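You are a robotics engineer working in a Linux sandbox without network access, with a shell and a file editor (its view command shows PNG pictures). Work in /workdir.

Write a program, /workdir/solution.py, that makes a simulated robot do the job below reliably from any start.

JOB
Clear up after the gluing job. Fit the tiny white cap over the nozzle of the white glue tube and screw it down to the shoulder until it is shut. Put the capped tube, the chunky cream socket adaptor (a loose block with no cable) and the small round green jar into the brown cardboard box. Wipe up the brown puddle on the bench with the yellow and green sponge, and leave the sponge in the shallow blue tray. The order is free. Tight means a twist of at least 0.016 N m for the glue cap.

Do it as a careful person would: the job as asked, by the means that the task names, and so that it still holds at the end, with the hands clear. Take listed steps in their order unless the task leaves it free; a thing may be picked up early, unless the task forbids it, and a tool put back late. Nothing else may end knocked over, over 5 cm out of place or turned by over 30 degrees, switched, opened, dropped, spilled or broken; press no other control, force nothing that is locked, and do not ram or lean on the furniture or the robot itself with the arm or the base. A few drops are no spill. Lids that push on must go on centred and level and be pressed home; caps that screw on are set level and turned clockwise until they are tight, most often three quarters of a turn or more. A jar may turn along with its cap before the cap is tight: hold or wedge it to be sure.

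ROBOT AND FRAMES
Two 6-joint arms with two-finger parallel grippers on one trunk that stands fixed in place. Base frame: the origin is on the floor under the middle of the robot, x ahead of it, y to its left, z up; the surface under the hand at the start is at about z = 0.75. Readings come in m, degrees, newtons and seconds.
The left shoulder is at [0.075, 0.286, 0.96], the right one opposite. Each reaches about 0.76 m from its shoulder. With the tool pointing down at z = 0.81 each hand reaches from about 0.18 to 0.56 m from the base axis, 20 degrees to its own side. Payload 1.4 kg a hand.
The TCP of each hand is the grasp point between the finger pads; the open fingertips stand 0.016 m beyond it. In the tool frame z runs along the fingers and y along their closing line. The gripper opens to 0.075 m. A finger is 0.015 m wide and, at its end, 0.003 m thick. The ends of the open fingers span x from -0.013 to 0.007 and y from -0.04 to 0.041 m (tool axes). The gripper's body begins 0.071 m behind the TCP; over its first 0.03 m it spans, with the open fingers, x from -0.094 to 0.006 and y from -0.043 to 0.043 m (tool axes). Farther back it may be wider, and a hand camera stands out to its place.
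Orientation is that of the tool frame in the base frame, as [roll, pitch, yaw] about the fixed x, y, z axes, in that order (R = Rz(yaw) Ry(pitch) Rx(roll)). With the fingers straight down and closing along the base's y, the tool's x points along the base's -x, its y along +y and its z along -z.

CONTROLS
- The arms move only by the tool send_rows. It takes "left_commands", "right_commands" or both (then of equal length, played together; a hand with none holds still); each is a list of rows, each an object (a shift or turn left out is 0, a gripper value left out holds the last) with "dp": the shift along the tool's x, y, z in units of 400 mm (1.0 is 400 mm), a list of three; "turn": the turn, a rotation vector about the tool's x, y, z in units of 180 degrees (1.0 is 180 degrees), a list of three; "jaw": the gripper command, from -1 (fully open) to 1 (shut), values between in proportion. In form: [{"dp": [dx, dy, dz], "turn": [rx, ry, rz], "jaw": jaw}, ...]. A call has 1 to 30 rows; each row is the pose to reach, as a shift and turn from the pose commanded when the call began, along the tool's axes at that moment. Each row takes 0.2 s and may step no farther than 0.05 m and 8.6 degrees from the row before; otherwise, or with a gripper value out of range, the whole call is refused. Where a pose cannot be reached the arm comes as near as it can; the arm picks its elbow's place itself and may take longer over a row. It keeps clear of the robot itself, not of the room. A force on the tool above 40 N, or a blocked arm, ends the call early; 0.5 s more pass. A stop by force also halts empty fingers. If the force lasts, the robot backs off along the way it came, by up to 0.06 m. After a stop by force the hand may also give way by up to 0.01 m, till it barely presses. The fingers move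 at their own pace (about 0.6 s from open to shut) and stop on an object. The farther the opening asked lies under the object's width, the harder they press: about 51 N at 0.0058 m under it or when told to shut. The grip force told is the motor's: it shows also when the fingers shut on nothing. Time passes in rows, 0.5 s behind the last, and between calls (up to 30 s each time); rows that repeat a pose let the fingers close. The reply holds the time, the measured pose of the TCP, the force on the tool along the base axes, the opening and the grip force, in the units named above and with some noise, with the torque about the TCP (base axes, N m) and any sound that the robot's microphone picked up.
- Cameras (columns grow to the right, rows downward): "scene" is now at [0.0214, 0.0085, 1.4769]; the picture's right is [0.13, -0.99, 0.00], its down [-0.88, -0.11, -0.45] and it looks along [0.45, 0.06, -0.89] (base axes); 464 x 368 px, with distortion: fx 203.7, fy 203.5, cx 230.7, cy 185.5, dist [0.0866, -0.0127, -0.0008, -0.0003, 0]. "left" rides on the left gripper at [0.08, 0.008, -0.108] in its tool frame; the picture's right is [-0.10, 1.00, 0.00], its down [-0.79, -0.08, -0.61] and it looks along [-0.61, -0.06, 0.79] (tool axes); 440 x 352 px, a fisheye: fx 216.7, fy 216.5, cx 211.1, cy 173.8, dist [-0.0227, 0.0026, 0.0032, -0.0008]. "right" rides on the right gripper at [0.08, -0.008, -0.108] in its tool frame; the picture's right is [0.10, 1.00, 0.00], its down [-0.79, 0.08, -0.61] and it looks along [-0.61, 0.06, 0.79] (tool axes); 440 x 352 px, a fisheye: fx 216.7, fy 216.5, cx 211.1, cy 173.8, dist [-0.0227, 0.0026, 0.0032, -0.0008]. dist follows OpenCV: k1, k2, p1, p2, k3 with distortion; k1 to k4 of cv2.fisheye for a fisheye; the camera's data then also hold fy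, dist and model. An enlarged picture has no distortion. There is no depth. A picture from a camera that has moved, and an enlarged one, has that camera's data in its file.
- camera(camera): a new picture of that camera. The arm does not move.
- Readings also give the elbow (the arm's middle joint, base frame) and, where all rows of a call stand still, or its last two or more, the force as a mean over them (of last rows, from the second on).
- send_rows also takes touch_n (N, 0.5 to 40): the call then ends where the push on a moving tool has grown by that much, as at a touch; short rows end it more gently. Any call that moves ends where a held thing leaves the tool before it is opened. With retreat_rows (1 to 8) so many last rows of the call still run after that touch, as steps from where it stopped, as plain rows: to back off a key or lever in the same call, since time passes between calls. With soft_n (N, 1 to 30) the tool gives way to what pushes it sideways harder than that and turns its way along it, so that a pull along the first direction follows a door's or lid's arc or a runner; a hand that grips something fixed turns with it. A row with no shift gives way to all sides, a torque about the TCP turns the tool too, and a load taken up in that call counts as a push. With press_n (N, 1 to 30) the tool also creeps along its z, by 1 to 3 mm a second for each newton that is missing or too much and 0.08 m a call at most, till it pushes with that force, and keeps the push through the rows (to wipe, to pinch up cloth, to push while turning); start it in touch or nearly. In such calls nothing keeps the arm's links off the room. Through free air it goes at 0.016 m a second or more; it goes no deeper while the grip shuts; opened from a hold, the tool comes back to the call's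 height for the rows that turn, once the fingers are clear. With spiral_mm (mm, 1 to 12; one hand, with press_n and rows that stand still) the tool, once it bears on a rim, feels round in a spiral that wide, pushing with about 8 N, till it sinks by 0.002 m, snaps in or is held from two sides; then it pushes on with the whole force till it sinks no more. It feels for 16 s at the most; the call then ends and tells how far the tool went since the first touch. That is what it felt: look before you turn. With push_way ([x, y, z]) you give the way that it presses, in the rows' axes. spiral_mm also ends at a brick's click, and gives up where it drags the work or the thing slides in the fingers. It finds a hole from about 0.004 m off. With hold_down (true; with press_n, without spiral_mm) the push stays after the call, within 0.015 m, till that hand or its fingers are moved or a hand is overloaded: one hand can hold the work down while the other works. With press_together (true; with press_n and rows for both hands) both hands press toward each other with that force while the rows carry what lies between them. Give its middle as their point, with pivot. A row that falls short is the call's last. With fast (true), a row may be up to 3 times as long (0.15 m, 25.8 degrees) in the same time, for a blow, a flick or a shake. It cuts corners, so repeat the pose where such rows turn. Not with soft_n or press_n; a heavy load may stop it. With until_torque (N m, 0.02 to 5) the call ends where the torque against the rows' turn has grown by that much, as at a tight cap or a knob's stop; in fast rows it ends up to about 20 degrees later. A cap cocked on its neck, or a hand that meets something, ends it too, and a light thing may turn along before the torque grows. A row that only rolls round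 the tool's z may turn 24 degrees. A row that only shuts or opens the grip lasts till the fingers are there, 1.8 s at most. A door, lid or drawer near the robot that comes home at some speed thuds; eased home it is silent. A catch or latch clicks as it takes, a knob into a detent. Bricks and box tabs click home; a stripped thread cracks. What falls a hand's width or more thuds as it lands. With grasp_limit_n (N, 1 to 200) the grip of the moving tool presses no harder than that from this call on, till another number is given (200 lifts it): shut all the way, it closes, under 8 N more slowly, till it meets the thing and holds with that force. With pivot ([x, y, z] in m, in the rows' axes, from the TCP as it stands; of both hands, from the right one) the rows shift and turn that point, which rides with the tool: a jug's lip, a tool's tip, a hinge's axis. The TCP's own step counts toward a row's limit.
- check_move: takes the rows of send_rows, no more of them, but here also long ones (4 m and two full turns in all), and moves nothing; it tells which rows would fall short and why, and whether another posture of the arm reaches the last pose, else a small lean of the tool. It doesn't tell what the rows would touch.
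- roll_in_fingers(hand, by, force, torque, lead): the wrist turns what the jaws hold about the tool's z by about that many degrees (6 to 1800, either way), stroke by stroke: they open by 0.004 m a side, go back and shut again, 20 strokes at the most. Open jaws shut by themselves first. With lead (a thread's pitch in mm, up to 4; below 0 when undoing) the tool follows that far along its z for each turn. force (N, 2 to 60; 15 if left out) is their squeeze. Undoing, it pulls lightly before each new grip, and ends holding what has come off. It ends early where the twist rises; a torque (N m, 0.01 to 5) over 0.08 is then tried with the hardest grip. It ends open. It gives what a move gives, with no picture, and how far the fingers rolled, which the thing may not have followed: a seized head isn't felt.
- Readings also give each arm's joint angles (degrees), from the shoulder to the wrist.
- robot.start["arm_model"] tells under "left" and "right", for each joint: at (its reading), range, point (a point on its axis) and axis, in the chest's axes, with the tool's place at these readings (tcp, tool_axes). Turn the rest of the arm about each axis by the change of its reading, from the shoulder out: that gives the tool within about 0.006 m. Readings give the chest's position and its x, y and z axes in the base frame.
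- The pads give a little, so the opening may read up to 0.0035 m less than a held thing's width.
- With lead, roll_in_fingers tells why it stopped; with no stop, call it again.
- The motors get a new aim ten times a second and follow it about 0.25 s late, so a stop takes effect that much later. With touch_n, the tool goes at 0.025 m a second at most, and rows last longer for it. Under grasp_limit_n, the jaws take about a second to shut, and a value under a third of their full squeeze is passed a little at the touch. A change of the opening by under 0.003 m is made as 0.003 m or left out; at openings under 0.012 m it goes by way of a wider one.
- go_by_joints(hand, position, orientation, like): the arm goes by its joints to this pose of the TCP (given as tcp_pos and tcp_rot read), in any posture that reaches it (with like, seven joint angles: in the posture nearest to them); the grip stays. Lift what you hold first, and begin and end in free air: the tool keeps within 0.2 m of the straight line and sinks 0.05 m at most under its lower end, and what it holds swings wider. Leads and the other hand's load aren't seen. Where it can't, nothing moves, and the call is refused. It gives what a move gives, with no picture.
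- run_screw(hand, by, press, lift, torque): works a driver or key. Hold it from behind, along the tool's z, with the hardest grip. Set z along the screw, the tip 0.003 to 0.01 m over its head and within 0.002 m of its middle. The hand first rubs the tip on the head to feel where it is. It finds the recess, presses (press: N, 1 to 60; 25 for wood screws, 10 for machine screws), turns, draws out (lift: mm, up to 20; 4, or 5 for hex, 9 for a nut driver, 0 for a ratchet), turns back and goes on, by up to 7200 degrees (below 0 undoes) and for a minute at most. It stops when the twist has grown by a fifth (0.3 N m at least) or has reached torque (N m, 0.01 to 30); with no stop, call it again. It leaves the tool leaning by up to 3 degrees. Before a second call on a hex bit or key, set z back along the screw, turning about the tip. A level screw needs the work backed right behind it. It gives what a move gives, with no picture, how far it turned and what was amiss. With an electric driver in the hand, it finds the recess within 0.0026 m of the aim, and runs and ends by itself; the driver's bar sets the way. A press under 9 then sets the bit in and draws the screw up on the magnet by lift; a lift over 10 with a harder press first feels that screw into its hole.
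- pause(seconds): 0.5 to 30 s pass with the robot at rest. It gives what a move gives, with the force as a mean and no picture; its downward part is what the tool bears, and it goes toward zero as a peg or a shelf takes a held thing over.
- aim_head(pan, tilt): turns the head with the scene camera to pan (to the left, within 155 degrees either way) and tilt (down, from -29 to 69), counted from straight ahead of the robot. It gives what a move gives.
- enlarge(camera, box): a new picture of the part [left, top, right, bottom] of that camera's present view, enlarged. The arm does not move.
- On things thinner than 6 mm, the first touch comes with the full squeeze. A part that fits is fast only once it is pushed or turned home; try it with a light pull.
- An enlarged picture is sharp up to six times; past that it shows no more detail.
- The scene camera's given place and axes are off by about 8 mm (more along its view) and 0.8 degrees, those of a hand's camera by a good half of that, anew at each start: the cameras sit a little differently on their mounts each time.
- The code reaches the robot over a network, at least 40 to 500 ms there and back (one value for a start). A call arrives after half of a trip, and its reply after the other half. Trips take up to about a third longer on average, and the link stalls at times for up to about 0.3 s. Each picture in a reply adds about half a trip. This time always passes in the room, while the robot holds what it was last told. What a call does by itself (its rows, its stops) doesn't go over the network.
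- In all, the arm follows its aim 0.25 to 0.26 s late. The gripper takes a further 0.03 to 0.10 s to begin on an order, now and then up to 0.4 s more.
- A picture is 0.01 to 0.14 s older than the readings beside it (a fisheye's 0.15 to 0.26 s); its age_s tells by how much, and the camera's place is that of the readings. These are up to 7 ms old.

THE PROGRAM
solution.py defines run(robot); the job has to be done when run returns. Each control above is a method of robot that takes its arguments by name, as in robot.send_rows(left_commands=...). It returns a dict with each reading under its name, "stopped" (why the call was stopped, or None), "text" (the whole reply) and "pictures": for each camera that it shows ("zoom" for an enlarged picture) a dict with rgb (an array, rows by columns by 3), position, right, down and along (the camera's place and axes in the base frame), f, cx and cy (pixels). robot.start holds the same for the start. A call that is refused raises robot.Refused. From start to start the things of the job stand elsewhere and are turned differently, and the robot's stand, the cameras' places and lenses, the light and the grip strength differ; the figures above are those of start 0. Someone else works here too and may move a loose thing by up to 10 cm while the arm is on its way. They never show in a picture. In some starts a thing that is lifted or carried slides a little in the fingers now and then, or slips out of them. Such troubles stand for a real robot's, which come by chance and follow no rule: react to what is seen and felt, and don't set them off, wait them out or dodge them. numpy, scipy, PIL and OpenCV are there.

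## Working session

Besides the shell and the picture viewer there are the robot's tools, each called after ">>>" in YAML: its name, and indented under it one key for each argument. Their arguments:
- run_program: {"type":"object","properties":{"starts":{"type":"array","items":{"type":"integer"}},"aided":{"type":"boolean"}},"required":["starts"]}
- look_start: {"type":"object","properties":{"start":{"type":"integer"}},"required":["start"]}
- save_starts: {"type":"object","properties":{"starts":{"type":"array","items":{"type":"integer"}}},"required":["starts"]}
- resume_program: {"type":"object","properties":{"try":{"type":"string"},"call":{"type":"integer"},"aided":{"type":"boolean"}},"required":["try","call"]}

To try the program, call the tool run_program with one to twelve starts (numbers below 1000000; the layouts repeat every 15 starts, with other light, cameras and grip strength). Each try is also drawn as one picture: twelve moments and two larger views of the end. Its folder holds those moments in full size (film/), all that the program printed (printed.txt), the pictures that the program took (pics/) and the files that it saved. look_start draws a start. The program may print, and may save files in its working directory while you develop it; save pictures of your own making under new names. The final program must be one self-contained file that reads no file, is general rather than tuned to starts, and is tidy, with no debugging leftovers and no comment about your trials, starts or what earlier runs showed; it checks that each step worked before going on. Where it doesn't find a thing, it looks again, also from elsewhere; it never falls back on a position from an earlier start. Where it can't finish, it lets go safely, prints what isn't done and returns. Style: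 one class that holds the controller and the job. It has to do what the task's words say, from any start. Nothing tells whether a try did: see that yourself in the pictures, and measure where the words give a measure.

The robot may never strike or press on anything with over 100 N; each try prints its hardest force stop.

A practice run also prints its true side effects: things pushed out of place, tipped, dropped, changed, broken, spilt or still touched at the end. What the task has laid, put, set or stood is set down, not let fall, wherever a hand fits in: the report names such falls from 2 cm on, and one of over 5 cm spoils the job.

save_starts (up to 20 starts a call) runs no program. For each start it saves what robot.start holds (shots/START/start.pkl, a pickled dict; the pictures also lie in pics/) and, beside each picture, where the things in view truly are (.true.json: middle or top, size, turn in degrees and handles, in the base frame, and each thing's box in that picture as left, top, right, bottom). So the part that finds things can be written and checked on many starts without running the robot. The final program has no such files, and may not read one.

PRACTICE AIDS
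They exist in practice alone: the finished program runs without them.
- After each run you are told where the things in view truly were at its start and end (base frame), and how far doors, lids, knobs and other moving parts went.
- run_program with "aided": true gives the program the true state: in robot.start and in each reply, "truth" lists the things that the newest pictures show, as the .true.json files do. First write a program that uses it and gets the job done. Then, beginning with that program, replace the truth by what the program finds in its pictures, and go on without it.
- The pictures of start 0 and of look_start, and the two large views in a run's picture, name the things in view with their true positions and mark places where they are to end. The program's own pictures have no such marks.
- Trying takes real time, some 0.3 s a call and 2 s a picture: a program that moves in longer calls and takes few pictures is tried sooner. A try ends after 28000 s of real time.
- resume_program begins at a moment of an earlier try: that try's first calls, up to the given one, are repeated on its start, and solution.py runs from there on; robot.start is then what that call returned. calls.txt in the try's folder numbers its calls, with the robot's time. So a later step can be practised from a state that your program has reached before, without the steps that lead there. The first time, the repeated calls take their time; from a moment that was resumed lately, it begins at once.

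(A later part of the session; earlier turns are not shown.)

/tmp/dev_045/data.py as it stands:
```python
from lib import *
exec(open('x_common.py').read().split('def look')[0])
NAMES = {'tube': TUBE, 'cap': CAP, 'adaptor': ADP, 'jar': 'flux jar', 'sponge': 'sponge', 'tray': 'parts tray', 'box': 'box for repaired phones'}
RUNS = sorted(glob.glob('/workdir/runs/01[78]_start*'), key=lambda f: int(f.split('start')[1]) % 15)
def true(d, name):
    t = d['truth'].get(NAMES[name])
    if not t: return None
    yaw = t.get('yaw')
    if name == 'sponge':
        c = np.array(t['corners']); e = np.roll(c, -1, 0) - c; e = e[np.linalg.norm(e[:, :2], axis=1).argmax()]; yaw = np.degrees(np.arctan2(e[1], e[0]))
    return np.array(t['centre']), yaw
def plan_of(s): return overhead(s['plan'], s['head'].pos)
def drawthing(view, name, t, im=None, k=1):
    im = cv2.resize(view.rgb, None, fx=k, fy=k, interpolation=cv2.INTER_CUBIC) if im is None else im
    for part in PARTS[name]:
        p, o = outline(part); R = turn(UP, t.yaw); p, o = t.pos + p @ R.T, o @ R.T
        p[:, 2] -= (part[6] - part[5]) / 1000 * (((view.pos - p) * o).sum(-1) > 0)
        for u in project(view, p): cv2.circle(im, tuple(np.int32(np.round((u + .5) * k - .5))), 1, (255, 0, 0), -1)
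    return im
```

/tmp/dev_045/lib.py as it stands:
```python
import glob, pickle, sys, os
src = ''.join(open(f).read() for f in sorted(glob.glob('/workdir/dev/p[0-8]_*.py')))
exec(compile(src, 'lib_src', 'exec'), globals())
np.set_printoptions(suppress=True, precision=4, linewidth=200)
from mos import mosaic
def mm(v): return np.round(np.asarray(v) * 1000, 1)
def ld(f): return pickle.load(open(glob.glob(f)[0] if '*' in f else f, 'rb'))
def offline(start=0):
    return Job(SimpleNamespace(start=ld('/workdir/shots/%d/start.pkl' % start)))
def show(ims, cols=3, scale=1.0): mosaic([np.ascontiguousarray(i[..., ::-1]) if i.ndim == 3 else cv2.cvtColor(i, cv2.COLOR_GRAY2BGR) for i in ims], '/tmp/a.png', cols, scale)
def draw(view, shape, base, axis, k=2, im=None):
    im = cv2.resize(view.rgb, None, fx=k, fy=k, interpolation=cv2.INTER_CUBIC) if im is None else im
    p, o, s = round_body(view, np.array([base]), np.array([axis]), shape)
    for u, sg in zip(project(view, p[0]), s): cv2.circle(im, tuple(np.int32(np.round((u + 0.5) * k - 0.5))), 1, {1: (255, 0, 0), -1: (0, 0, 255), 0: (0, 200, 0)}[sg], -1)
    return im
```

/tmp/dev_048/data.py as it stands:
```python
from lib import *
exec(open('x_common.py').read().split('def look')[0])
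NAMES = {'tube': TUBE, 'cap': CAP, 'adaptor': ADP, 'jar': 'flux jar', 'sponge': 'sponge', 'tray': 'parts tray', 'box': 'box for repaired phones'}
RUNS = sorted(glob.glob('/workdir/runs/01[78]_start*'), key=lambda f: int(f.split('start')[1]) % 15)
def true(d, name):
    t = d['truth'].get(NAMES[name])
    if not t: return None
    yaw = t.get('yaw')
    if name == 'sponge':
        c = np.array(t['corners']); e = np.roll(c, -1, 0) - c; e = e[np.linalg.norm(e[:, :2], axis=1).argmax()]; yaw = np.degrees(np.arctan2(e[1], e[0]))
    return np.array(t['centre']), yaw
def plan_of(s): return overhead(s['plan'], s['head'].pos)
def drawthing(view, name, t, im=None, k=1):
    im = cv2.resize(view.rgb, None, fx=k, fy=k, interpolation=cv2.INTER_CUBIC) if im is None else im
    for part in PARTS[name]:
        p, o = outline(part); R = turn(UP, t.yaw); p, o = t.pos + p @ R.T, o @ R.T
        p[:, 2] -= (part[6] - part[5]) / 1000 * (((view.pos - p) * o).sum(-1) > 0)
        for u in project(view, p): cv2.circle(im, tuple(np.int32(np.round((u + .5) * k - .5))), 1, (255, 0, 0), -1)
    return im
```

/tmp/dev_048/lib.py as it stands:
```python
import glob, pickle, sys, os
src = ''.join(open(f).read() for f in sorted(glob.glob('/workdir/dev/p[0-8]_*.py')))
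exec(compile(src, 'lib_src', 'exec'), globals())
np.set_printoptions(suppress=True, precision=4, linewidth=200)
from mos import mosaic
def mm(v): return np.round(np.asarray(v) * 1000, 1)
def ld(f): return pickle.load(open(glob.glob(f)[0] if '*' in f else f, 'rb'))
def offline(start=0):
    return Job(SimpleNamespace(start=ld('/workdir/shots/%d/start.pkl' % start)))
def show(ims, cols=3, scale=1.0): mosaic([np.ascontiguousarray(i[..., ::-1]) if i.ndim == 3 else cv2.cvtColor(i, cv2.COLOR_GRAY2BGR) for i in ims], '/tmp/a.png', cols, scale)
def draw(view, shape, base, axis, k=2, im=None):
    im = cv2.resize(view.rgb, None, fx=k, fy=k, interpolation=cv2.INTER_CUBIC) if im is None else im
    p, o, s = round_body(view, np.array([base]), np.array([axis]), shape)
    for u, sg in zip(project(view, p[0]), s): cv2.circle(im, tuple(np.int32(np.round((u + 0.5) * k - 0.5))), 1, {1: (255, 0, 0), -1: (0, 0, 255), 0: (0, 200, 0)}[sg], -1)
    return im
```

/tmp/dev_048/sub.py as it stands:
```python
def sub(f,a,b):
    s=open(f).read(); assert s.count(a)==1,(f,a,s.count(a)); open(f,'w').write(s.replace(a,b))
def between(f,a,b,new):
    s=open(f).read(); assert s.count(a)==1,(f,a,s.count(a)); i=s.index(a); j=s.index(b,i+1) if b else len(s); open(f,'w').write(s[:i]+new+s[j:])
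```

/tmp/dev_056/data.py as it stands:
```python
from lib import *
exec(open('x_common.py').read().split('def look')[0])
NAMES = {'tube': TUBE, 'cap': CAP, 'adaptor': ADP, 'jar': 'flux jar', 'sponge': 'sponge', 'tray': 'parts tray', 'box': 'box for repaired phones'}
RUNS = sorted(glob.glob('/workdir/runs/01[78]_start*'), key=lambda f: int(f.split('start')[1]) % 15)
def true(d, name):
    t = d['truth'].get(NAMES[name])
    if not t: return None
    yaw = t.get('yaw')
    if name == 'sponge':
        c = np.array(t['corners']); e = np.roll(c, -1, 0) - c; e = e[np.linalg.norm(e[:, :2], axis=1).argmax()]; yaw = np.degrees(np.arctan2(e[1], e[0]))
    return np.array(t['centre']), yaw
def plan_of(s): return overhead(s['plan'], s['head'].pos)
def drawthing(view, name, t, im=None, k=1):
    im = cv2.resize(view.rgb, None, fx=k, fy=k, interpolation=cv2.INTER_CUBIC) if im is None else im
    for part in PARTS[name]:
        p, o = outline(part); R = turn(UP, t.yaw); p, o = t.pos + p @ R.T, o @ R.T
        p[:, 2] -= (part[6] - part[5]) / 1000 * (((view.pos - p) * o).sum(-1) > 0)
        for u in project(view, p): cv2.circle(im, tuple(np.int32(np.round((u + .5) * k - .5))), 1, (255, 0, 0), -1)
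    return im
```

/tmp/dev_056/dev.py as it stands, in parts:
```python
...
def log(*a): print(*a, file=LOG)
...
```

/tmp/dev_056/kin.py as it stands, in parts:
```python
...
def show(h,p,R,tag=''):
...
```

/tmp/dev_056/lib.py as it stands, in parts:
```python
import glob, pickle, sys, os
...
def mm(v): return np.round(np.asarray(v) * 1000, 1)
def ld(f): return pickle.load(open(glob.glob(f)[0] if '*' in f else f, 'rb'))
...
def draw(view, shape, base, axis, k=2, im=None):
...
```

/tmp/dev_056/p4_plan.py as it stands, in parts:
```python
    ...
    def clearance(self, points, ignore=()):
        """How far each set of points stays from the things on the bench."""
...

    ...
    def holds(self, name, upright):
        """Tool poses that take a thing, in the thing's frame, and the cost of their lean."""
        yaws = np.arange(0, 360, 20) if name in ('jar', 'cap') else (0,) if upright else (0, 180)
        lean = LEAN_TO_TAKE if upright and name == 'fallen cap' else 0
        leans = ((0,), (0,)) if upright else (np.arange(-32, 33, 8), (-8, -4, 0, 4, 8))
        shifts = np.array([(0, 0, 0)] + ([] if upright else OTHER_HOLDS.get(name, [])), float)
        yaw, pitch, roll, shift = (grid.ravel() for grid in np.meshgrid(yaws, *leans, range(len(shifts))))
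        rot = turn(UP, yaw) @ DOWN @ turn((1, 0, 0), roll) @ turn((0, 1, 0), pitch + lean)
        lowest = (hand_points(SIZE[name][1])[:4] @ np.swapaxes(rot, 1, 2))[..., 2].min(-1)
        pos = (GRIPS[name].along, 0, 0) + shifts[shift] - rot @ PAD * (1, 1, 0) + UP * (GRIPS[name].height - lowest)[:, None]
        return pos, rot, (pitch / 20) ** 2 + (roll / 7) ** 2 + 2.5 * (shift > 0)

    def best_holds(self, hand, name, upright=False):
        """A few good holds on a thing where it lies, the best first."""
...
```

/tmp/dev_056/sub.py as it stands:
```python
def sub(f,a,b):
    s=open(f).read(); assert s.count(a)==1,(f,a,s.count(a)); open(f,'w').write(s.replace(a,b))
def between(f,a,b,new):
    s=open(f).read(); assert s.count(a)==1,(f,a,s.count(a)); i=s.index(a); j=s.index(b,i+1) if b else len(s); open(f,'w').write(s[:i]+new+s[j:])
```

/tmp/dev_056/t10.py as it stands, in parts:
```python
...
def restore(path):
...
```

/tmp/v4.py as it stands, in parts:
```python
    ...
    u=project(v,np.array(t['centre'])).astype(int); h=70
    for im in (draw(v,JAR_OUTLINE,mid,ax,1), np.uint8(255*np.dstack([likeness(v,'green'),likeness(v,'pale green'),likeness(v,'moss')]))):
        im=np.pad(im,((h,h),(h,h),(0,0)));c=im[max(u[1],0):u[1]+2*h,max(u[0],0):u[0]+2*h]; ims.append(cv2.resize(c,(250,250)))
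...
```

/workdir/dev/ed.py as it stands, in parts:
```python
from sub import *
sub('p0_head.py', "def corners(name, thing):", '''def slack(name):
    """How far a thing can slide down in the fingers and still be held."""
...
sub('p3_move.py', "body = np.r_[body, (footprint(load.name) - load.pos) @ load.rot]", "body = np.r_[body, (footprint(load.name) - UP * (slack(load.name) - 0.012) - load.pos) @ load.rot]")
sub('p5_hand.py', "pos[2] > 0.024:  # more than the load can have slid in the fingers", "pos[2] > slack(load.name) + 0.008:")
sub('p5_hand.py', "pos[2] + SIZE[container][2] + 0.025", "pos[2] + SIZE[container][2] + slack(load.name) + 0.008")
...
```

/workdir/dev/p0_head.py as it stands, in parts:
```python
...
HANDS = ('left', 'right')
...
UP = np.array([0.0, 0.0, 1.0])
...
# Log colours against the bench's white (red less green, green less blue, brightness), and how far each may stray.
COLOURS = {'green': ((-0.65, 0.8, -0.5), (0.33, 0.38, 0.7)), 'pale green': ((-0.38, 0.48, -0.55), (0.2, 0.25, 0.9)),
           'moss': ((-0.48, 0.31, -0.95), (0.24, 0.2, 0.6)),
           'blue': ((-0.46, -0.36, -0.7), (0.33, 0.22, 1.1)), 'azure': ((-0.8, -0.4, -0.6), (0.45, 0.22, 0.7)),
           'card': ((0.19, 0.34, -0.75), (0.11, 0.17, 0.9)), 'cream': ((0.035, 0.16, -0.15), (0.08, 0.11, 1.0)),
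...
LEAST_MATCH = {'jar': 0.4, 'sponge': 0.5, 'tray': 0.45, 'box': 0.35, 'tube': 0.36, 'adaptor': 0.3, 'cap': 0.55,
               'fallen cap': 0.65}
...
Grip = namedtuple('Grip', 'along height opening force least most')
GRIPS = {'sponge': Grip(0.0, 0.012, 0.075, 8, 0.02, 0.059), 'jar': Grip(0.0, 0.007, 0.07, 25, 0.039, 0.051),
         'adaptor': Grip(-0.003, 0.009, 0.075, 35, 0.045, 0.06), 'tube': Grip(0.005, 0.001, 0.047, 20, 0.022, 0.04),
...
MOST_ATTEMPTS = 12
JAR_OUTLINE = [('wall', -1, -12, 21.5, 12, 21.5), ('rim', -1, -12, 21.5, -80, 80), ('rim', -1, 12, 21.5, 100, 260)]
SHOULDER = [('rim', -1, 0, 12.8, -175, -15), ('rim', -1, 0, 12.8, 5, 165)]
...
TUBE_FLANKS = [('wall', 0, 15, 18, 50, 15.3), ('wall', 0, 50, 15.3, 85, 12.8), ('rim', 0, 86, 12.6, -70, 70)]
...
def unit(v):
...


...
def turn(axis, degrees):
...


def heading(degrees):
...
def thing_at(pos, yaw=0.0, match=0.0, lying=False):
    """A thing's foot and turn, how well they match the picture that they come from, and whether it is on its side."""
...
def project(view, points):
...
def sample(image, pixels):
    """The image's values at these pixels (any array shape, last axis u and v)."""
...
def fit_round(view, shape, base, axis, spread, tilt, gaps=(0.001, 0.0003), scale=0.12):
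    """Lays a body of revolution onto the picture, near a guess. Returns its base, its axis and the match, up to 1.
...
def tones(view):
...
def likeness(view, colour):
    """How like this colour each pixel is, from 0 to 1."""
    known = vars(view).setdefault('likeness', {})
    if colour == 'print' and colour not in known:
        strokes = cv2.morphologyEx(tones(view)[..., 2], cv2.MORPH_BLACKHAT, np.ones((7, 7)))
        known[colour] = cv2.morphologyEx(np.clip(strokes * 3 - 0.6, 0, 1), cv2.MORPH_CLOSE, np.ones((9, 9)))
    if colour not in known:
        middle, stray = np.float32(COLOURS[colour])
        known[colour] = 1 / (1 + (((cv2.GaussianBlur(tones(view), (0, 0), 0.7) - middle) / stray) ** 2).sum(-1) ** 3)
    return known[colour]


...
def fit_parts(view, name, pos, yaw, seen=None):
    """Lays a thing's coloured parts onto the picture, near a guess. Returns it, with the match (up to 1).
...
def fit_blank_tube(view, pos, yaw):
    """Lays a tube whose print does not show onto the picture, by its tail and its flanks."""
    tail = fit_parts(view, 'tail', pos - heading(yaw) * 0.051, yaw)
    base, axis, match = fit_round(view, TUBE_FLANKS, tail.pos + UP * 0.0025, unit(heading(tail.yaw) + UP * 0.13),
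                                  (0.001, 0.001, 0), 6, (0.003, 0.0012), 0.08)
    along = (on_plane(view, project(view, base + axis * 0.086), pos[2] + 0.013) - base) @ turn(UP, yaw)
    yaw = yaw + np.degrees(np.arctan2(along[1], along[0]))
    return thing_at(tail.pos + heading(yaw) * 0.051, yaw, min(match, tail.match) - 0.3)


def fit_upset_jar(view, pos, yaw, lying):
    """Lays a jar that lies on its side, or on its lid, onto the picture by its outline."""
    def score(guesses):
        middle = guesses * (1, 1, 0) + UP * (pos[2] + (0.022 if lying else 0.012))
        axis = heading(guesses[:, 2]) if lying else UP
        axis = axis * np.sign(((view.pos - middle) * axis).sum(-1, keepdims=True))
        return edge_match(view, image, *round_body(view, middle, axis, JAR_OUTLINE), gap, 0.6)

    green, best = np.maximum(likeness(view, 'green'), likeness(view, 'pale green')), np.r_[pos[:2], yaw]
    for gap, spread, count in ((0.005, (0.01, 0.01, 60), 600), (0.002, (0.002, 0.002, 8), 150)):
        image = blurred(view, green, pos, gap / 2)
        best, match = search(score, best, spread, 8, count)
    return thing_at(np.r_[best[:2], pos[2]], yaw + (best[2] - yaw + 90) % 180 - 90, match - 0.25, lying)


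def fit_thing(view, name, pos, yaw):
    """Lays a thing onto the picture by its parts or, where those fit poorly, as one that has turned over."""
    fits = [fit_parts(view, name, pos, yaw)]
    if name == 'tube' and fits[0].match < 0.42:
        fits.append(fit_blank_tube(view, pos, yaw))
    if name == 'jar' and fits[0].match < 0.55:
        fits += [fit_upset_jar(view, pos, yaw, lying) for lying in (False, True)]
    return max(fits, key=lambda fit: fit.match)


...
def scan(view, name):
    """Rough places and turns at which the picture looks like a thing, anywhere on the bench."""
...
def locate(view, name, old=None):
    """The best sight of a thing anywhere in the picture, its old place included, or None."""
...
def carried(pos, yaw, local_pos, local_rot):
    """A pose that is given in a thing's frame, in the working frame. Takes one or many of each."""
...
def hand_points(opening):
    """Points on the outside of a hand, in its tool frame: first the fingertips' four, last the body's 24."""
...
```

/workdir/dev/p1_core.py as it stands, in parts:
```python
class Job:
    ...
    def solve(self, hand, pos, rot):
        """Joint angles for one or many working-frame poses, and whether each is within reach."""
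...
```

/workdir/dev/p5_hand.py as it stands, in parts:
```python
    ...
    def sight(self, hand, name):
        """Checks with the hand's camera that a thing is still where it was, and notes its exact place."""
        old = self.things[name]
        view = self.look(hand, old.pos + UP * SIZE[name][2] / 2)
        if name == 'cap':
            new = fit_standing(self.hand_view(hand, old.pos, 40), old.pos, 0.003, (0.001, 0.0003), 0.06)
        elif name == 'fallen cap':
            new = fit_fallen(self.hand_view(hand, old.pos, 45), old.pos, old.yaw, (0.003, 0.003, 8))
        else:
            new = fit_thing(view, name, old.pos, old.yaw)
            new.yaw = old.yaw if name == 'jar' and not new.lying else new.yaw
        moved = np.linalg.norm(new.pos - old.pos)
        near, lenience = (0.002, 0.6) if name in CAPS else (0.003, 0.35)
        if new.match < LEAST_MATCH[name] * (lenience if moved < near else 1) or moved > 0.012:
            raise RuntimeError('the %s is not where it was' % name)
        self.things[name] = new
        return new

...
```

View /tmp/a.png

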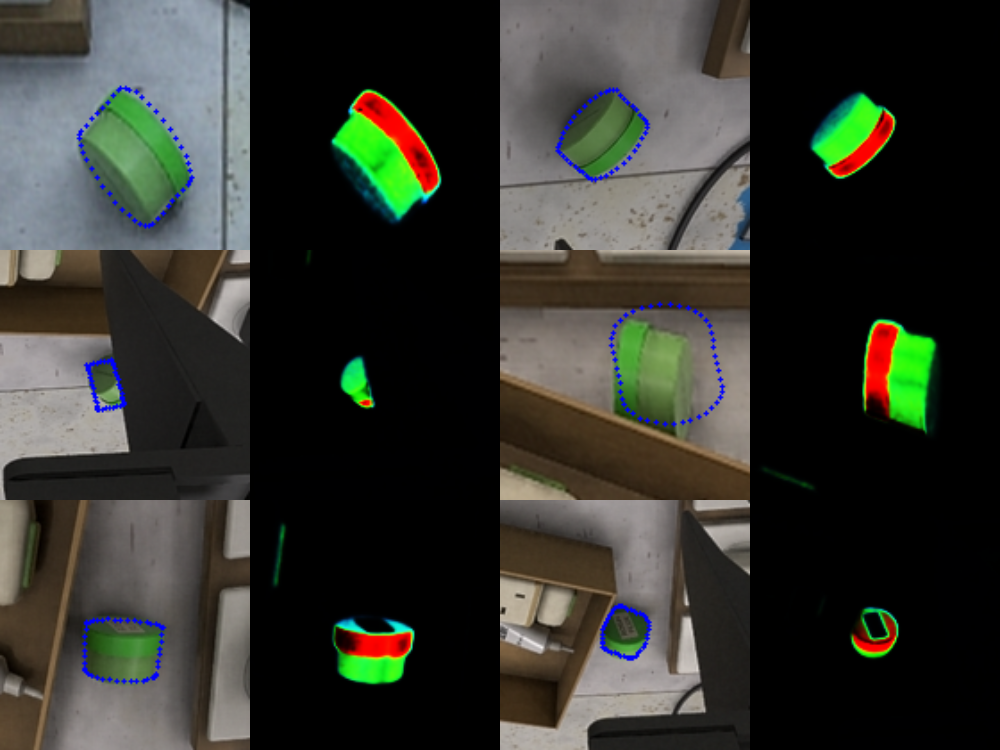

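```bash
cd /workdir/dev; python3 - <<'E'
from sub import *
sub('p0_head.py',"'pale green': ((-0.38, 0.48, -0.55), (0.2, 0.25, 0.9)),\n           'moss':","'moss':")
sub('p0_head.py',"    green, best = np.maximum(likeness(view, 'green'), likeness(view, 'pale green')), np.r_[pos[:2], yaw]\n","    green, best = np.clip((tones(view)[..., :2] * np.float32((-6, 6))).min(-1) - 0.4, 0, 1), np.r_[pos[:2], yaw]\n")
sub('p0_head.py',"(0.002, (0.002, 0.002, 8), 150)","(0.0025, (0.002, 0.002, 8), 150)")
sub('p0_head.py',"[('wall', -1, -12, 21.5, 12, 21.5), ('rim', -1, -12, 21.5, -80, 80), ('rim', -1, 12, 21.5, 100, 260)]","[('wall', -1, -11, 21, 11, 21), ('rim', -1, -12, 21, -80, 80), ('rim', -1, 12, 21, 100, 260)]")
sub('/tmp/v4.py',"np.uint8(255*np.dstack([likeness(v,'green'),likeness(v,'pale green'),likeness(v,'moss')]))","np.uint8(255*np.dstack([np.clip((tones(v)[..., :2] * np.float32((-6, 6))).min(-1) - 0.4, 0, 1)]*3))")
E
cat >> /tmp/v4.py <<'E'
for r in (0,2,5,9,10,12):
    for f in sorted(glob.glob('/workdir/runs/056_start%d/k*_survey.pkl'%r))[1::5]:
        s=ld(f); v=plan_of(s); j=s['things'].get('jar'); sp=s['things']['sponge']
        print(r, j and ['%.2f'%fit_upset_jar(v,j.pos,0,l).match for l in (0,1)], 'sponge', ['%.2f'%fit_upset_jar(v,sp.pos+(0.02,0,0),0,l).match for l in (0,1)], ['%.2f'%fit_thing(v,'jar',*g).match for g in scan(v,'jar')])
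E
time python3 /tmp/v4.py
```

```text
  9 head True 0.63 (0.38) [-14.4  -3.3] -42 52.0
  9 hand True 0.65 (0.48) [-15.2  -3.7] -44 52.0
  9 hand True 0.33 (0.15) [-17.5 -13.1] 16 52.0
  12 head True 0.44 (0.11) [  1.1 -11.4] 78 154.0
  12 hand True 0.50 (0.36) [ -3.1 -10.8] 83 154.0
  12 hand True 0.64 (0.53) [-1.2 -7.6] 72 154.0
0 ['0.59', '0.56'] sponge ['0.16', '0.23'] ['0.88', '0.59', '0.88']
0 ['0.59', '0.56'] sponge ['0.06', '0.24'] ['0.88', '0.59', '0.88']
2 ['0.59', '0.55'] sponge ['0.16', '0.23'] ['0.87', '0.59', '0.87']
2 ['0.59', '0.55'] sponge ['0.06', '0.25'] ['0.86', '0.59', '0.86']
5 ['0.59', '0.56'] sponge ['0.05', '0.22'] ['0.87', '0.59', '0.59']
5 ['0.59', '0.56'] sponge ['0.15', '0.25'] ['0.87', '0.59', '0.87']
5 ['0.59', '0.54'] sponge ['0.15', '0.25'] ['0.86', '0.59', '0.86']
9 ['0.59', '0.57'] sponge ['0.17', '0.23'] ['0.87', '0.59', '0.87']
9 ['0.60', '0.57'] sponge ['0.06', '0.24'] ['0.86', '0.60', '0.86']
9 None sponge ['0.06', '0.23'] ['0.62', '0.62', '0.62']
9 None sponge ['0.05', '0.23'] ['0.62', '0.62', '0.62']
10 ['0.60', '0.55'] sponge ['0.16', '0.22'] ['0.88', '0.60', '0.88']
10 ['0.60', '0.56'] sponge ['0.07', '0.25'] ['0.88', '0.60', '0.88']
10 ['0.61', '0.61'] sponge ['0.07', '0.25'] ['0.55', '0.55', '0.55']
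10 ['0.60', '0.60'] sponge ['0.06', '0.24'] ['0.56', '0.56', '0.56']
12 ['0.60', '0.54'] sponge ['0.12', '0.25'] ['0.88', '0.60', '0.60']
12 ['0.60', '0.53'] sponge ['0.04', '0.23'] ['0.88', '0.60', '0.60']
12 None sponge ['0.05', '0.23'] ['0.44', '0.44', '0.44']
real	0m28.485s
user	0m30.100s
sys	0m0.616s
```

View /tmp/a.png

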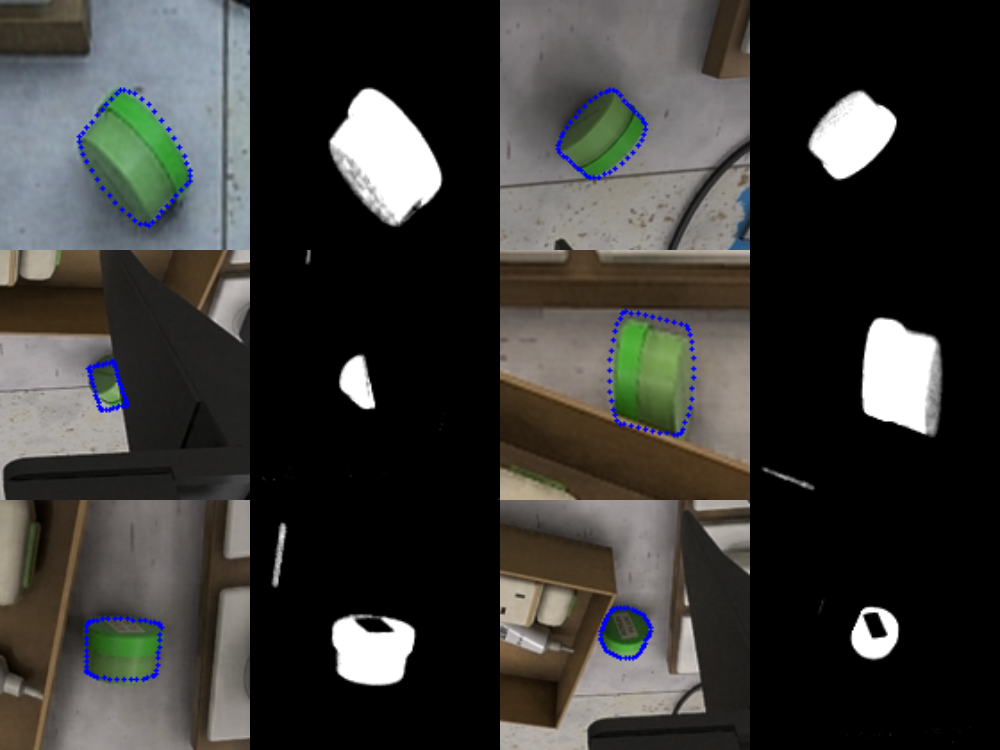

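```bash
cd /workdir/dev; python3 - <<'E'
from sub import *
sub('p0_head.py',"fits[0].match < 0.55:","fits[0].match < 0.45:")
sub('p4_plan.py',"yaws = np.arange(0, 360, 20) if name in ('jar', 'cap') else (0,) if upright else (0, 180)","""round_about = name in ('jar', 'cap') and not self.things[name].lying
        yaws = np.arange(0, 360, 20) if round_about else (0,) if upright else (0, 180)""")
sub('p5_hand.py',"""        else:
            new = fit_thing(view, name, old.pos, old.yaw)""","""        elif old.lying:
            new = fit_upset_jar(view, old.pos, old.yaw, True)
        else:
            new = fit_thing(view, name, old.pos, old.yaw)""")
sub('p0_head.py',"25, 0.039, 0.051)","25, 0.035, 0.051)")
E
cat /workdir/runs/04[67]*/log.txt /workdir/runs/05[36]*/log.txt | grep "sight jar" | sed 's/.*q//' | sort -n | tr '\n' ' '; echo
cat > /tmp/v5.py <<'E'
import sys; sys.path.insert(0,'/workdir/dev')
from data import *
from t10 import restore
d='/workdir/runs/056_start10/'
s=ld(sorted(glob.glob(d+'k*_survey.pkl'))[-1]); t=s['truth'][NAMES['tube']]; print(t)
views=[plan_of(s)]+[ld(f)['view'] for f in sorted(glob.glob(d+'k*_[lr].pkl'))[-3:]]
ims=[]
for v in views:
    for pos,yaw in scan(v,'tail')[:1]:
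        tail=fit_parts(v,'tail',pos,yaw); ax=unit(heading((tail.yaw+90)%180-90)+UP*0.13)
        b,a,m=fit_round(v,TUBE_FLANKS,tail.pos+UP*0.0025,ax,(0.001,0.001,0),6,(0.003,0.0012),0.08)
        print(mm(tail.pos),round(tail.yaw),'%.2f %.2f'%(tail.match,m),a)
        im=draw(v,TUBE_FLANKS,b,a,1); u=project(v,np.array(t['centre'])).astype(int); h=150; im=np.pad(im,((h,h),(h,h),(0,0)));c=im[max(u[1],0):u[1]+2*h,max(u[0],0):u[0]+2*h]; ims.append(cv2.resize(c,(450,450)))
show(ims,2)
j=restore(sorted(glob.glob(d+'cp*.pkl'))[-1]); j.things['tube']=thing_at(np.array([.508,.037,.75]),8)
for k in j.things.values(): k.lying=False
for hand in HANDS:
    h=j.best_holds(hand,'tube')[0]; P,R=carried(j.things['tube'].pos,8,h.pos,h.rot); print(hand,h.cost,h.pos,h.rot[:,2],j.clearance((P+hand_points(0.047)@R.T)[None],('tube',)),np.degrees(j.solve(hand,P,R)[0]))
E
python3 /tmp/v5.py; grep -E "PICK|sight|SETB" /workdir/runs/056_start10/log.txt | tail -8
```

```text
0.46 0.53 0.57 0.59 0.60 0.61 0.61 0.64 0.64 0.64 0.65 0.65 0.66 0.67 0.68 0.69 0.70 0.70 0.70 0.70 0.71 0.71 0.71 0.71 0.71 0.72 0.72 0.72 0.73 0.74 0.74 0.75 0.75 0.75 0.75 0.76 0.78 0.79 0.79 0.79 0.81 0.81 0.81 0.81 0.83 0.83 0.84 0.84 0.84 0.84 0.85 0.85 0.85 0.87 0.87 0.87 0.87 0.88 
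{'name': 'screen glue tube', 'centre': [0.516, 0.04, 0.757], 'size': [0.026, 0.039, 0.102], 'yaw': 8.0, 'tilt': 82, 'foot_top_z': [0.737, 0.777]}
[609.7  40.4 750. ] -5 0.53 0.69 [ 0.9405 -0.3384 -0.0315]
[ 718.8 -124.6  750. ] -3 0.37 0.41 [ 0.939  -0.2854 -0.1917]
[ 720.5 -154.5  750. ] 4 0.34 0.52 [0.9641 0.0836 0.2521]
[716.7 -21.1 750. ] 81 0.41 0.75 [0.1197 0.9833 0.1368]
left 0.7090022671665015 [0.0027 0.     0.0173] [ 0.2756  0.     -0.9613] [0.1663] [28.5997 62.0324 58.234  45.1091 98.8071 36.7987]
right 2.5751434453991466 [-0.0005  0.      0.0174] [ 0.5299  0.     -0.848 ] [0.1678] [ 39.2594  62.6727  59.9025  30.2491 107.8546  27.0042]
PICK left tube cost 13.1 z [ 0.28  0.   -0.96] x [-0.96  0.   -0.28] [ 2.7  0.  17.3]
SETBACK #516 ['attempt', 'pack', 'pick', 'pick', 'sight', 'sight'] the tube is not where it was
PICK left tube cost 13.1 z [ 0.28  0.   -0.96] x [-0.96  0.   -0.28] [ 2.7  0.  17.3]
SETBACK #547 ['attempt', 'pack', 'pick', 'pick', 'sight', 'sight'] the tube is not where it was
PICK left tube cost 12.9 z [ 0.28  0.   -0.96] x [-0.96  0.   -0.28] [ 2.7  0.  17.3]
SETBACK #578 ['attempt', 'pack', 'pick', 'pick', 'sight', 'sight'] the tube is not where it was
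PICK left tube cost 13.1 z [ 0.28  0.   -0.96] x [-0.96  0.   -0.28] [ 2.7  0.  17.3]
SETBACK #609 ['attempt', 'pack', 'pick', 'pick', 'sight', 'sight'] the tube is not where it was
```

View /tmp/a.png

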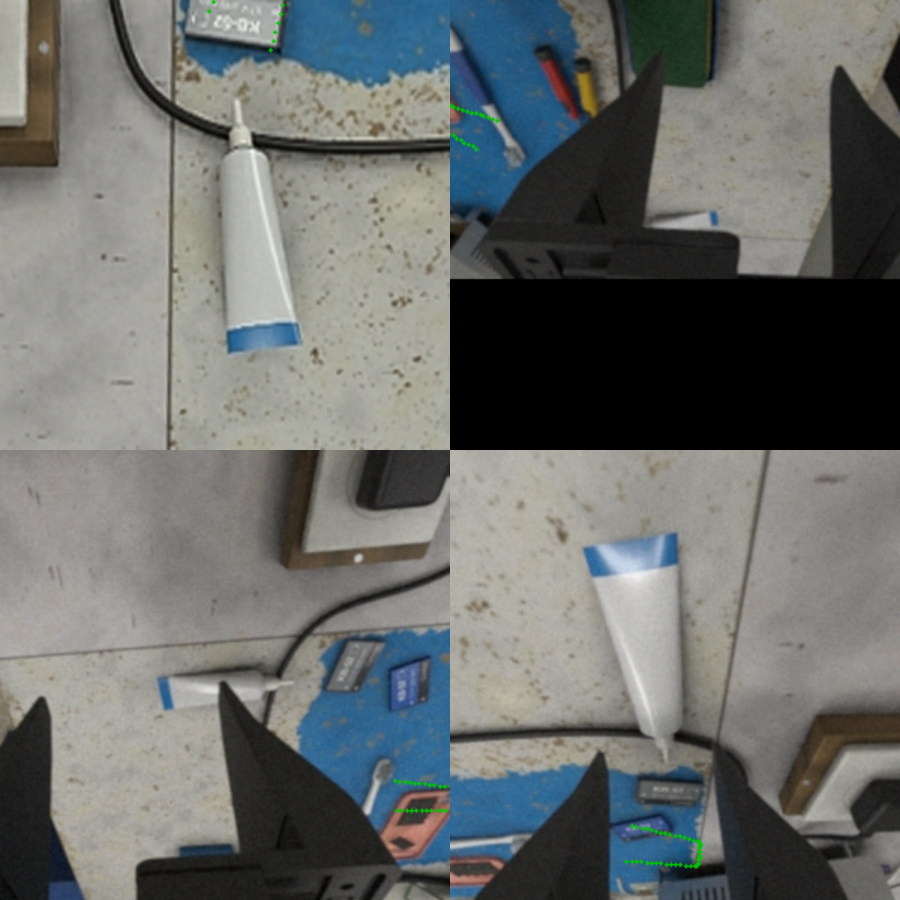

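```bash
cd /workdir/dev; cat > /tmp/v6.py <<'E'
import sys; sys.path.insert(0,'/workdir/dev')
from data import *
import lib
cases=[]
for d in sorted(glob.glob('/workdir/runs/04[1-7]_*')+glob.glob('/workdir/runs/05[36]_*')):
    last=None
    for f in sorted(glob.glob(d+'/k*_survey.pkl')):
        s=ld(f); t=s['truth'].get(NAMES['tube'])
        if not t or t['centre'][2]>0.775 or t['centre']==last: continue
        last=t['centre']; k=s['things'].get('tube')
        if (k is None or 0<getattr(k,'match',0)<0.5): cases.append((f,s,t))
pickle.dump(cases,open('/tmp/blank.pkl','wb')); print(len(cases))
E
python3 /tmp/v6.py; cat > /tmp/v7.py <<'E'
import sys; sys.path.insert(0,'/workdir/dev')
from data import *
cases=ld('/tmp/blank.pkl'); ims=[]
LEAST_MATCH['tube']=-1
for f,s,t in cases:
    v=plan_of(s); c=np.array(t['centre']); b=locate(v,'tube')
    best=max((fit_parts(v,'tail',np.r_[c[:2],.75]-heading(t['yaw']+h)*0.055,t['yaw']+h) for h in (0,180)),key=lambda x:x.match)
    T=sample(tones(v),project(v,[best.pos+UP*0.0025+np.linspace(-.014,.014,5)[:,None]*heading(best.yaw+90)]))[0]
    print(f[14:-11],'%.2f'%b.match,np.int32(mm(b.pos-c)[:2]),round(b.yaw-t['yaw'])%360,'tail %.2f'%best.match,T[T[:,0].argmax()].round(2))
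    u=project(v,c).astype(int); h=100; im=np.pad(drawthing(v,'tube',b),((h,h),(h,h),(0,0)));ims.append(im[max(u[1],0):u[1]+2*h,max(u[0],0):u[0]+2*h])
show(ims,6)
E
python3 /tmp/v7.py
```

```text
6
041_start31/k317 0.46 [-4  0] 180 tail 0.33 [-0.12 -0.13  0.15]
041_start32/k197 0.44 [-3 -3] 1 tail 0.74 [-0.43 -0.31 -0.28]
041_start34/k107 0.52 [-19   6] 359 tail 0.82 [-0.8  -0.42 -0.56]
056_start10/k415 0.33 [   4 -305] 355 tail 0.58 [-0.32 -0.28 -0.18]
056_start5/k146 0.31 [174 122] 171 tail 0.26 [-0.09 -0.14  0.2 ]
056_start5/k178 0.41 [ -6 -22] 359 tail 0.85 [-0.74 -0.41 -0.56]
```

View /tmp/a.png

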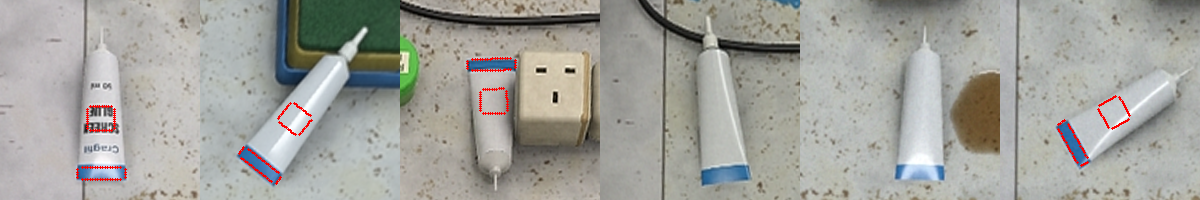

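```bash
cd /workdir/dev; cat > /tmp/v8.py <<'E'
import sys; sys.path.insert(0,'/workdir/dev')
from data import *
# ordinary views with the tube: surveys and hand views
out=[]
for d in sorted(glob.glob('/workdir/runs/047_*')+glob.glob('/workdir/runs/053_*')):
    fs=sorted(glob.glob(d+'/k*_survey.pkl'))
    for f in fs[2:4]:
        s=ld(f); out.append((f,'head',plan_of(s),s['things'].get('tube')))
    L=open(d+'/log.txt').read().split('\n')
    for f in sorted(glob.glob(d+'/k*_[lr].pkl')):
        s=ld(f); t=s['things'].get('tube'); p,R=s['pose'][s['hand']]
        if t and not any(s['load'].values()) and np.linalg.norm((p-t.pos)[:2])<0.025: out.append((f,'hand',s['view'],t))
res=[]
for f,k,v,t in out:
    if t is None: continue
    b=fit_thing(v,'tube',t.pos,t.yaw); vars(v).pop('likeness',None); res.append((f,k,v,t,b))
pickle.dump(res,open('/tmp/tubes.pkl','wb')); print(len(res))
E
python3 /tmp/v8.py
python3 - <<'E'
from sub import *
sub('p0_head.py',"""    if colour not in known:
        middle""","""    if colour == 'azure' and colour not in known:  # blue less red, which glare changes little
        shade = cv2.GaussianBlur(tones(view), (0, 0), 0.7)
        known[colour] = np.clip(-5 * np.exp(shade[..., 2]) * shade[..., :2].sum(-1) - 0.6, 0, 1)
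    if colour not in known:
        middle""")
sub('p0_head.py'," 'azure': ((-0.8, -0.4, -0.6), (0.45, 0.22, 0.7)),","")
E
python3 /tmp/v7.py
cat > /tmp/v9.py <<'E'
import sys; sys.path.insert(0,'/workdir/dev')
from data import *
R={'head':[],'hand':[]}
for f,k,v,t,b in ld('/tmp/tubes.pkl'):
    n=fit_thing(v,'tube',t.pos,t.yaw); d=(n.pos-b.pos)@turn(UP,b.yaw)*1000; R[k].append((b.match,n.match,d[0],d[1],n.yaw-b.yaw))
    if np.abs(d).max()>1.5 or n.match<b.match-0.05: print(f[14:],k,np.round(R[k][-1],2))
for k in R: a=np.array(R[k]); print(k,len(a),'mean',a.mean(0).round(2),'sd',a.std(0).round(2),'min',a.min(0).round(2))
E
python3 /tmp/v9.py
```

```text
134
041_start31/k317 0.67 [-4  0] 180 tail 0.70 [-0.12 -0.12  0.15]
041_start32/k197 0.37 [ 73 -80] 19 tail 0.72 [-0.5  -0.35 -0.94]
041_start34/k107 0.59 [-19   6] 359 tail 0.90 [-0.79 -0.41 -0.55]
056_start10/k415 0.42 [   4 -304] 355 tail 0.56 [-0.26 -0.26 -0.11]
056_start5/k146 0.45 [ -3 -16] 0 tail 0.75 [-0.09 -0.15  0.18]
056_start5/k178 0.43 [ -7 -22] 359 tail 0.73 [-0.64 -0.39 -0.49]
047_start45/k068_survey.pkl head [0.86 0.76 0.42 0.1  0.08]
047_start45/k106_l.pkl hand [ 0.73  0.68  0.35 -0.26 -1.17]
047_start45/k109_l.pkl hand [ 0.75  0.7   0.27  0.54 -0.33]
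047_start45/k355_l.pkl hand [ 0.77  0.71  0.27 -0.04 -0.06]
047_start45/k358_l.pkl hand [ 0.76  0.7   0.28 -0.09 -0.05]
047_start46/k067_survey.pkl head [ 0.82  0.7   0.53 -0.14  0.11]
047_start46/k071_r.pkl hand [ 0.81  0.73  0.32  0.14 -0.01]
047_start46/k074_r.pkl hand [0.79 0.72 0.18 0.25 0.31]
047_start48/k068_survey.pkl head [ 0.86  0.73  0.26 -0.05  0.02]
047_start48/k093_survey.pkl head [ 0.8   0.74  0.5  -0.02 -0.06]
047_start48/k103_l.pkl hand [ 0.71  0.66  0.27  0.13 -0.72]
047_start48/k106_l.pkl hand [ 0.77  0.71  0.19 -0.14 -0.73]
047_start50/k067_survey.pkl head [ 0.83  0.71  0.38 -0.5  -0.85]
047_start50/k071_r.pkl hand [0.78 0.69 0.26 0.37 0.23]
047_start50/k074_r.pkl hand [ 0.79  0.7   0.17  0.06 -0.18]
047_start51/k071_survey.pkl head [ 0.84  0.71  0.23 -0.31 -0.33]
047_start51/k098_survey.pkl head [ 0.84  0.72  0.34 -0.04 -0.02]
047_start51/k345_l.pkl hand [0.81 0.75 0.38 0.03 0.92]
047_start51/k399_l.pkl hand [0.78 0.71 0.35 0.08 0.15]
047_start51/k402_l.pkl hand [0.81 0.76 0.22 0.06 0.15]
047_start51/k461_l.pkl hand [0.74 0.67 0.25 0.18 0.12]
047_start51/k464_l.pkl hand [0.81 0.76 0.22 0.09 0.28]
047_start51/k516_l.pkl hand [0.74 0.67 0.19 0.08 0.3 ]
047_start51/k519_l.pkl hand [0.81 0.75 0.19 0.06 0.13]
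047_start52/k066_survey.pkl head [0.82 0.71 0.29 0.   0.17]
047_start52/k070_r.pkl hand [ 0.78  0.71  0.3  -0.04 -0.12]
047_start52/k073_r.pkl hand [ 0.74  0.67  0.22  0.09 -0.02]
047_start53/k066_survey.pkl head [0.86 0.73 0.24 0.25 0.85]
047_start53/k091_survey.pkl head [0.84 0.71 0.25 0.03 0.55]
047_start53/k129_l.pkl hand [ 0.77  0.72  0.19 -0.05 -0.34]
047_start53/k357_l.pkl hand [ 0.76  0.71  0.24 -0.28 -0.92]
047_start53/k360_l.pkl hand [ 0.78  0.73  0.19 -0.01 -0.14]
047_start53/k464_l.pkl hand [ 0.76  0.7   0.27 -0.09 -0.34]
047_start53/k467_l.pkl hand [ 0.78  0.73  0.24 -0.05 -0.26]
047_start54/k067_survey.pkl head [ 0.84  0.72  0.63 -0.22 -0.06]
047_start54/k094_survey.pkl head [0.77 0.66 0.23 0.08 0.85]
047_start54/k071_r.pkl hand [ 0.84  0.75  0.22  0.04 -0.01]
047_start54/k074_r.pkl hand [ 0.83  0.76  0.22  0.02 -0.04]
047_start54/k104_l.pkl hand [0.83 0.75 0.2  0.2  0.05]
047_start54/k107_l.pkl hand [ 0.84  0.78  0.18 -0.05 -0.09]
047_start55/k067_survey.pkl head [ 0.82  0.71  0.36 -0.14 -0.06]
047_start55/k102_l.pkl hand [ 0.74  0.68  0.23 -0.16 -0.91]
047_start55/k105_l.pkl hand [ 0.72  0.67  0.21 -0.27 -0.94]
047_start57/k066_survey.pkl head [0.82 0.69 0.41 0.09 0.3 ]
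053_start51/k067_survey.pkl head [ 0.85  0.71  0.35 -0.28 -0.07]
053_start52/k066_survey.pkl head [ 0.83  0.72  0.43 -0.02  0.15]
053_start52/k070_r.pkl hand [0.79 0.72 0.22 0.11 0.11]
053_start52/k073_r.pkl hand [ 0.82  0.77  0.23 -0.08 -0.31]
053_start53/k068_survey.pkl head [ 0.85  0.72  0.27 -0.2   0.23]
053_start53/k106_l.pkl hand [ 0.78  0.72  0.19 -0.02 -0.22]
053_start53/k126_l.pkl hand [ 0.75  0.7   0.28 -0.05 -0.53]
053_start53/k129_l.pkl hand [ 0.76  0.71  0.16 -0.26 -0.41]
053_start60/k066_survey.pkl head [0.84 0.72 0.37 0.03 0.02]
053_start60/k101_l.pkl hand [ 0.71  0.65  0.21 -0.08 -1.03]
053_start60/k104_l.pkl hand [ 0.75  0.7   0.21 -0.08 -1.02]
053_start61/k067_survey.pkl head [0.85 0.71 0.33 0.39 0.76]
053_start61/k071_r.pkl hand [0.78 0.7  0.19 4.53 4.26]
053_start61/k074_r.pkl hand [ 0.73  0.65  0.13 -0.34 -0.83]
053_start62/k068_survey.pkl head [0.75 0.65 0.47 0.05 0.24]
053_start62/k072_r.pkl hand [0.68 0.6  0.26 0.02 0.04]
053_start62/k075_r.pkl hand [ 0.68  0.6   0.19 -0.1  -0.1 ]
053_start64/k067_survey.pkl head [ 0.85  0.71  0.51 -0.3   0.01]
053_start64/k071_r.pkl hand [ 0.8   0.7   0.22  0.07 -0.09]
053_start64/k074_r.pkl hand [0.8  0.71 0.13 0.02 0.21]
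053_start69/k067_survey.pkl head [0.81 0.7  0.25 0.06 0.25]
053_start69/k092_survey.pkl head [0.78 0.68 0.32 0.2  0.98]
053_start69/k071_r.pkl hand [0.83 0.75 0.32 0.   0.03]
053_start69/k074_r.pkl hand [ 0.82  0.75  0.13 -0.24 -0.29]
053_start69/k102_l.pkl hand [0.82 0.72 0.32 0.06 0.06]
053_start69/k105_l.pkl hand [ 0.83  0.74  0.23  0.05 -0.02]
head 36 mean [ 0.78  0.71  0.38 -0.02 -0.22] sd [0.08 0.03 0.12 0.18 0.74] min [ 0.61  0.63  0.21 -0.5  -1.95]
hand 98 mean [ 0.7   0.69  0.23  0.04 -0.03] sd [0.14 0.07 0.08 0.48 0.7 ] min [ 0.36  0.52  0.04 -0.34 -1.28]
```

```bash
cd /workdir/dev; python3 - <<'E'
from sub import *
sub('p0_head.py',"np.clip(-5 * np.exp(shade[..., 2]) * shade[..., :2].sum(-1) - 0.6, 0, 1)","np.clip(-2.8 * np.exp(shade[..., 2]) * shade[..., :2].sum(-1) - 0.35, 0, 1)")
sub('p0_head.py',"    return thing_at(tail.pos + heading(yaw) * 0.051, yaw, min(match, tail.match) - 0.3)","""    beyond = np.mean([likeness(view, 'azure')[tuple(np.int32(np.clip(project(view, tail.pos + 0.03 * heading(yaw + side)), 0, np.array(view.rgb.shape[1::-1]) - 1))[::-1])] for side in (0,)])
    beyond = sample(likeness(view, 'azure'), project(view, [tail.pos + 0.028 * heading(np.arange(0, 360, 5))])).mean()
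    view.dbg = (match, tail.match, beyond)
    return thing_at(tail.pos + heading(yaw) * 0.051, yaw, (match + tail.match) / 2 - 0.25 - 2 * beyond)""")
s=open('p0_head.py').read(); s='\n'.join(l for l in s.split('\n') if not l.startswith('    beyond = np.mean([likeness')); open('p0_head.py','w').write(s)
E
sed -i 's/if np.abs(d).max()>1.5 or n.match<b.match-0.05/if np.abs(d).max()>1.5/' /tmp/v9.py; python3 /tmp/v9.py
cat > /tmp/v10.py <<'E'
import sys; sys.path.insert(0,'/workdir/dev')
from data import *
cases=ld('/tmp/blank.pkl')
for d in sorted(glob.glob('/workdir/runs/047_*')):
    f=sorted(glob.glob(d+'/k*_survey.pkl'))[-1]; s=ld(f); cases.append((f,s,s['truth'][NAMES['tube']]))
for f,s,t in cases:
    v=plan_of(s); c=np.array(t['centre']); out=[]
    for pos,yaw in scan(v,'tail'):
        for h in (0,180):
            b=fit_blank_tube(v,pos+heading(yaw+h)*0.051,yaw+h); out.append((np.linalg.norm((b.pos-c)[:2])<0.03,round(b.match,2),np.round(v.dbg,2).tolist()))
    for g in scan(v,'tube'):
        b=fit_parts(v,'tube',*g); out.append((np.linalg.norm((b.pos-c)[:2])<0.03,round(b.match,2),'print'))
    print(f[14:-11],'true',max([o[1:] for o in out if o[0]],default=None,key=lambda o:o[0]),'false',sorted([o[1:] for o in out if not o[0]],key=lambda o:-o[0])[:2])
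E
python3 /tmp/v10.py
```

```text
head 36 mean [ 0.78  0.75  0.25 -0.06 -0.24] sd [0.08 0.04 0.09 0.14 0.6 ] min [ 0.61  0.67  0.11 -0.27 -1.81]
hand 98 mean [ 0.7   0.7   0.14 -0.   -0.05] sd [0.14 0.1  0.06 0.13 0.53] min [ 0.36  0.44 -0.04 -0.33 -1.17]Traceback (most recent call last):
  File "/tmp/v10.py", line 5, in <module>
    f=sorted(glob.glob(d+'/k*_survey.pkl'))[-1]; s=ld(f); cases.append((f,s,s['truth'][NAMES['tube']]))
                                                                            ~~~~~~~~~~^^^^^^^^^^^^^^^
KeyError: 'screen glue tube'
```

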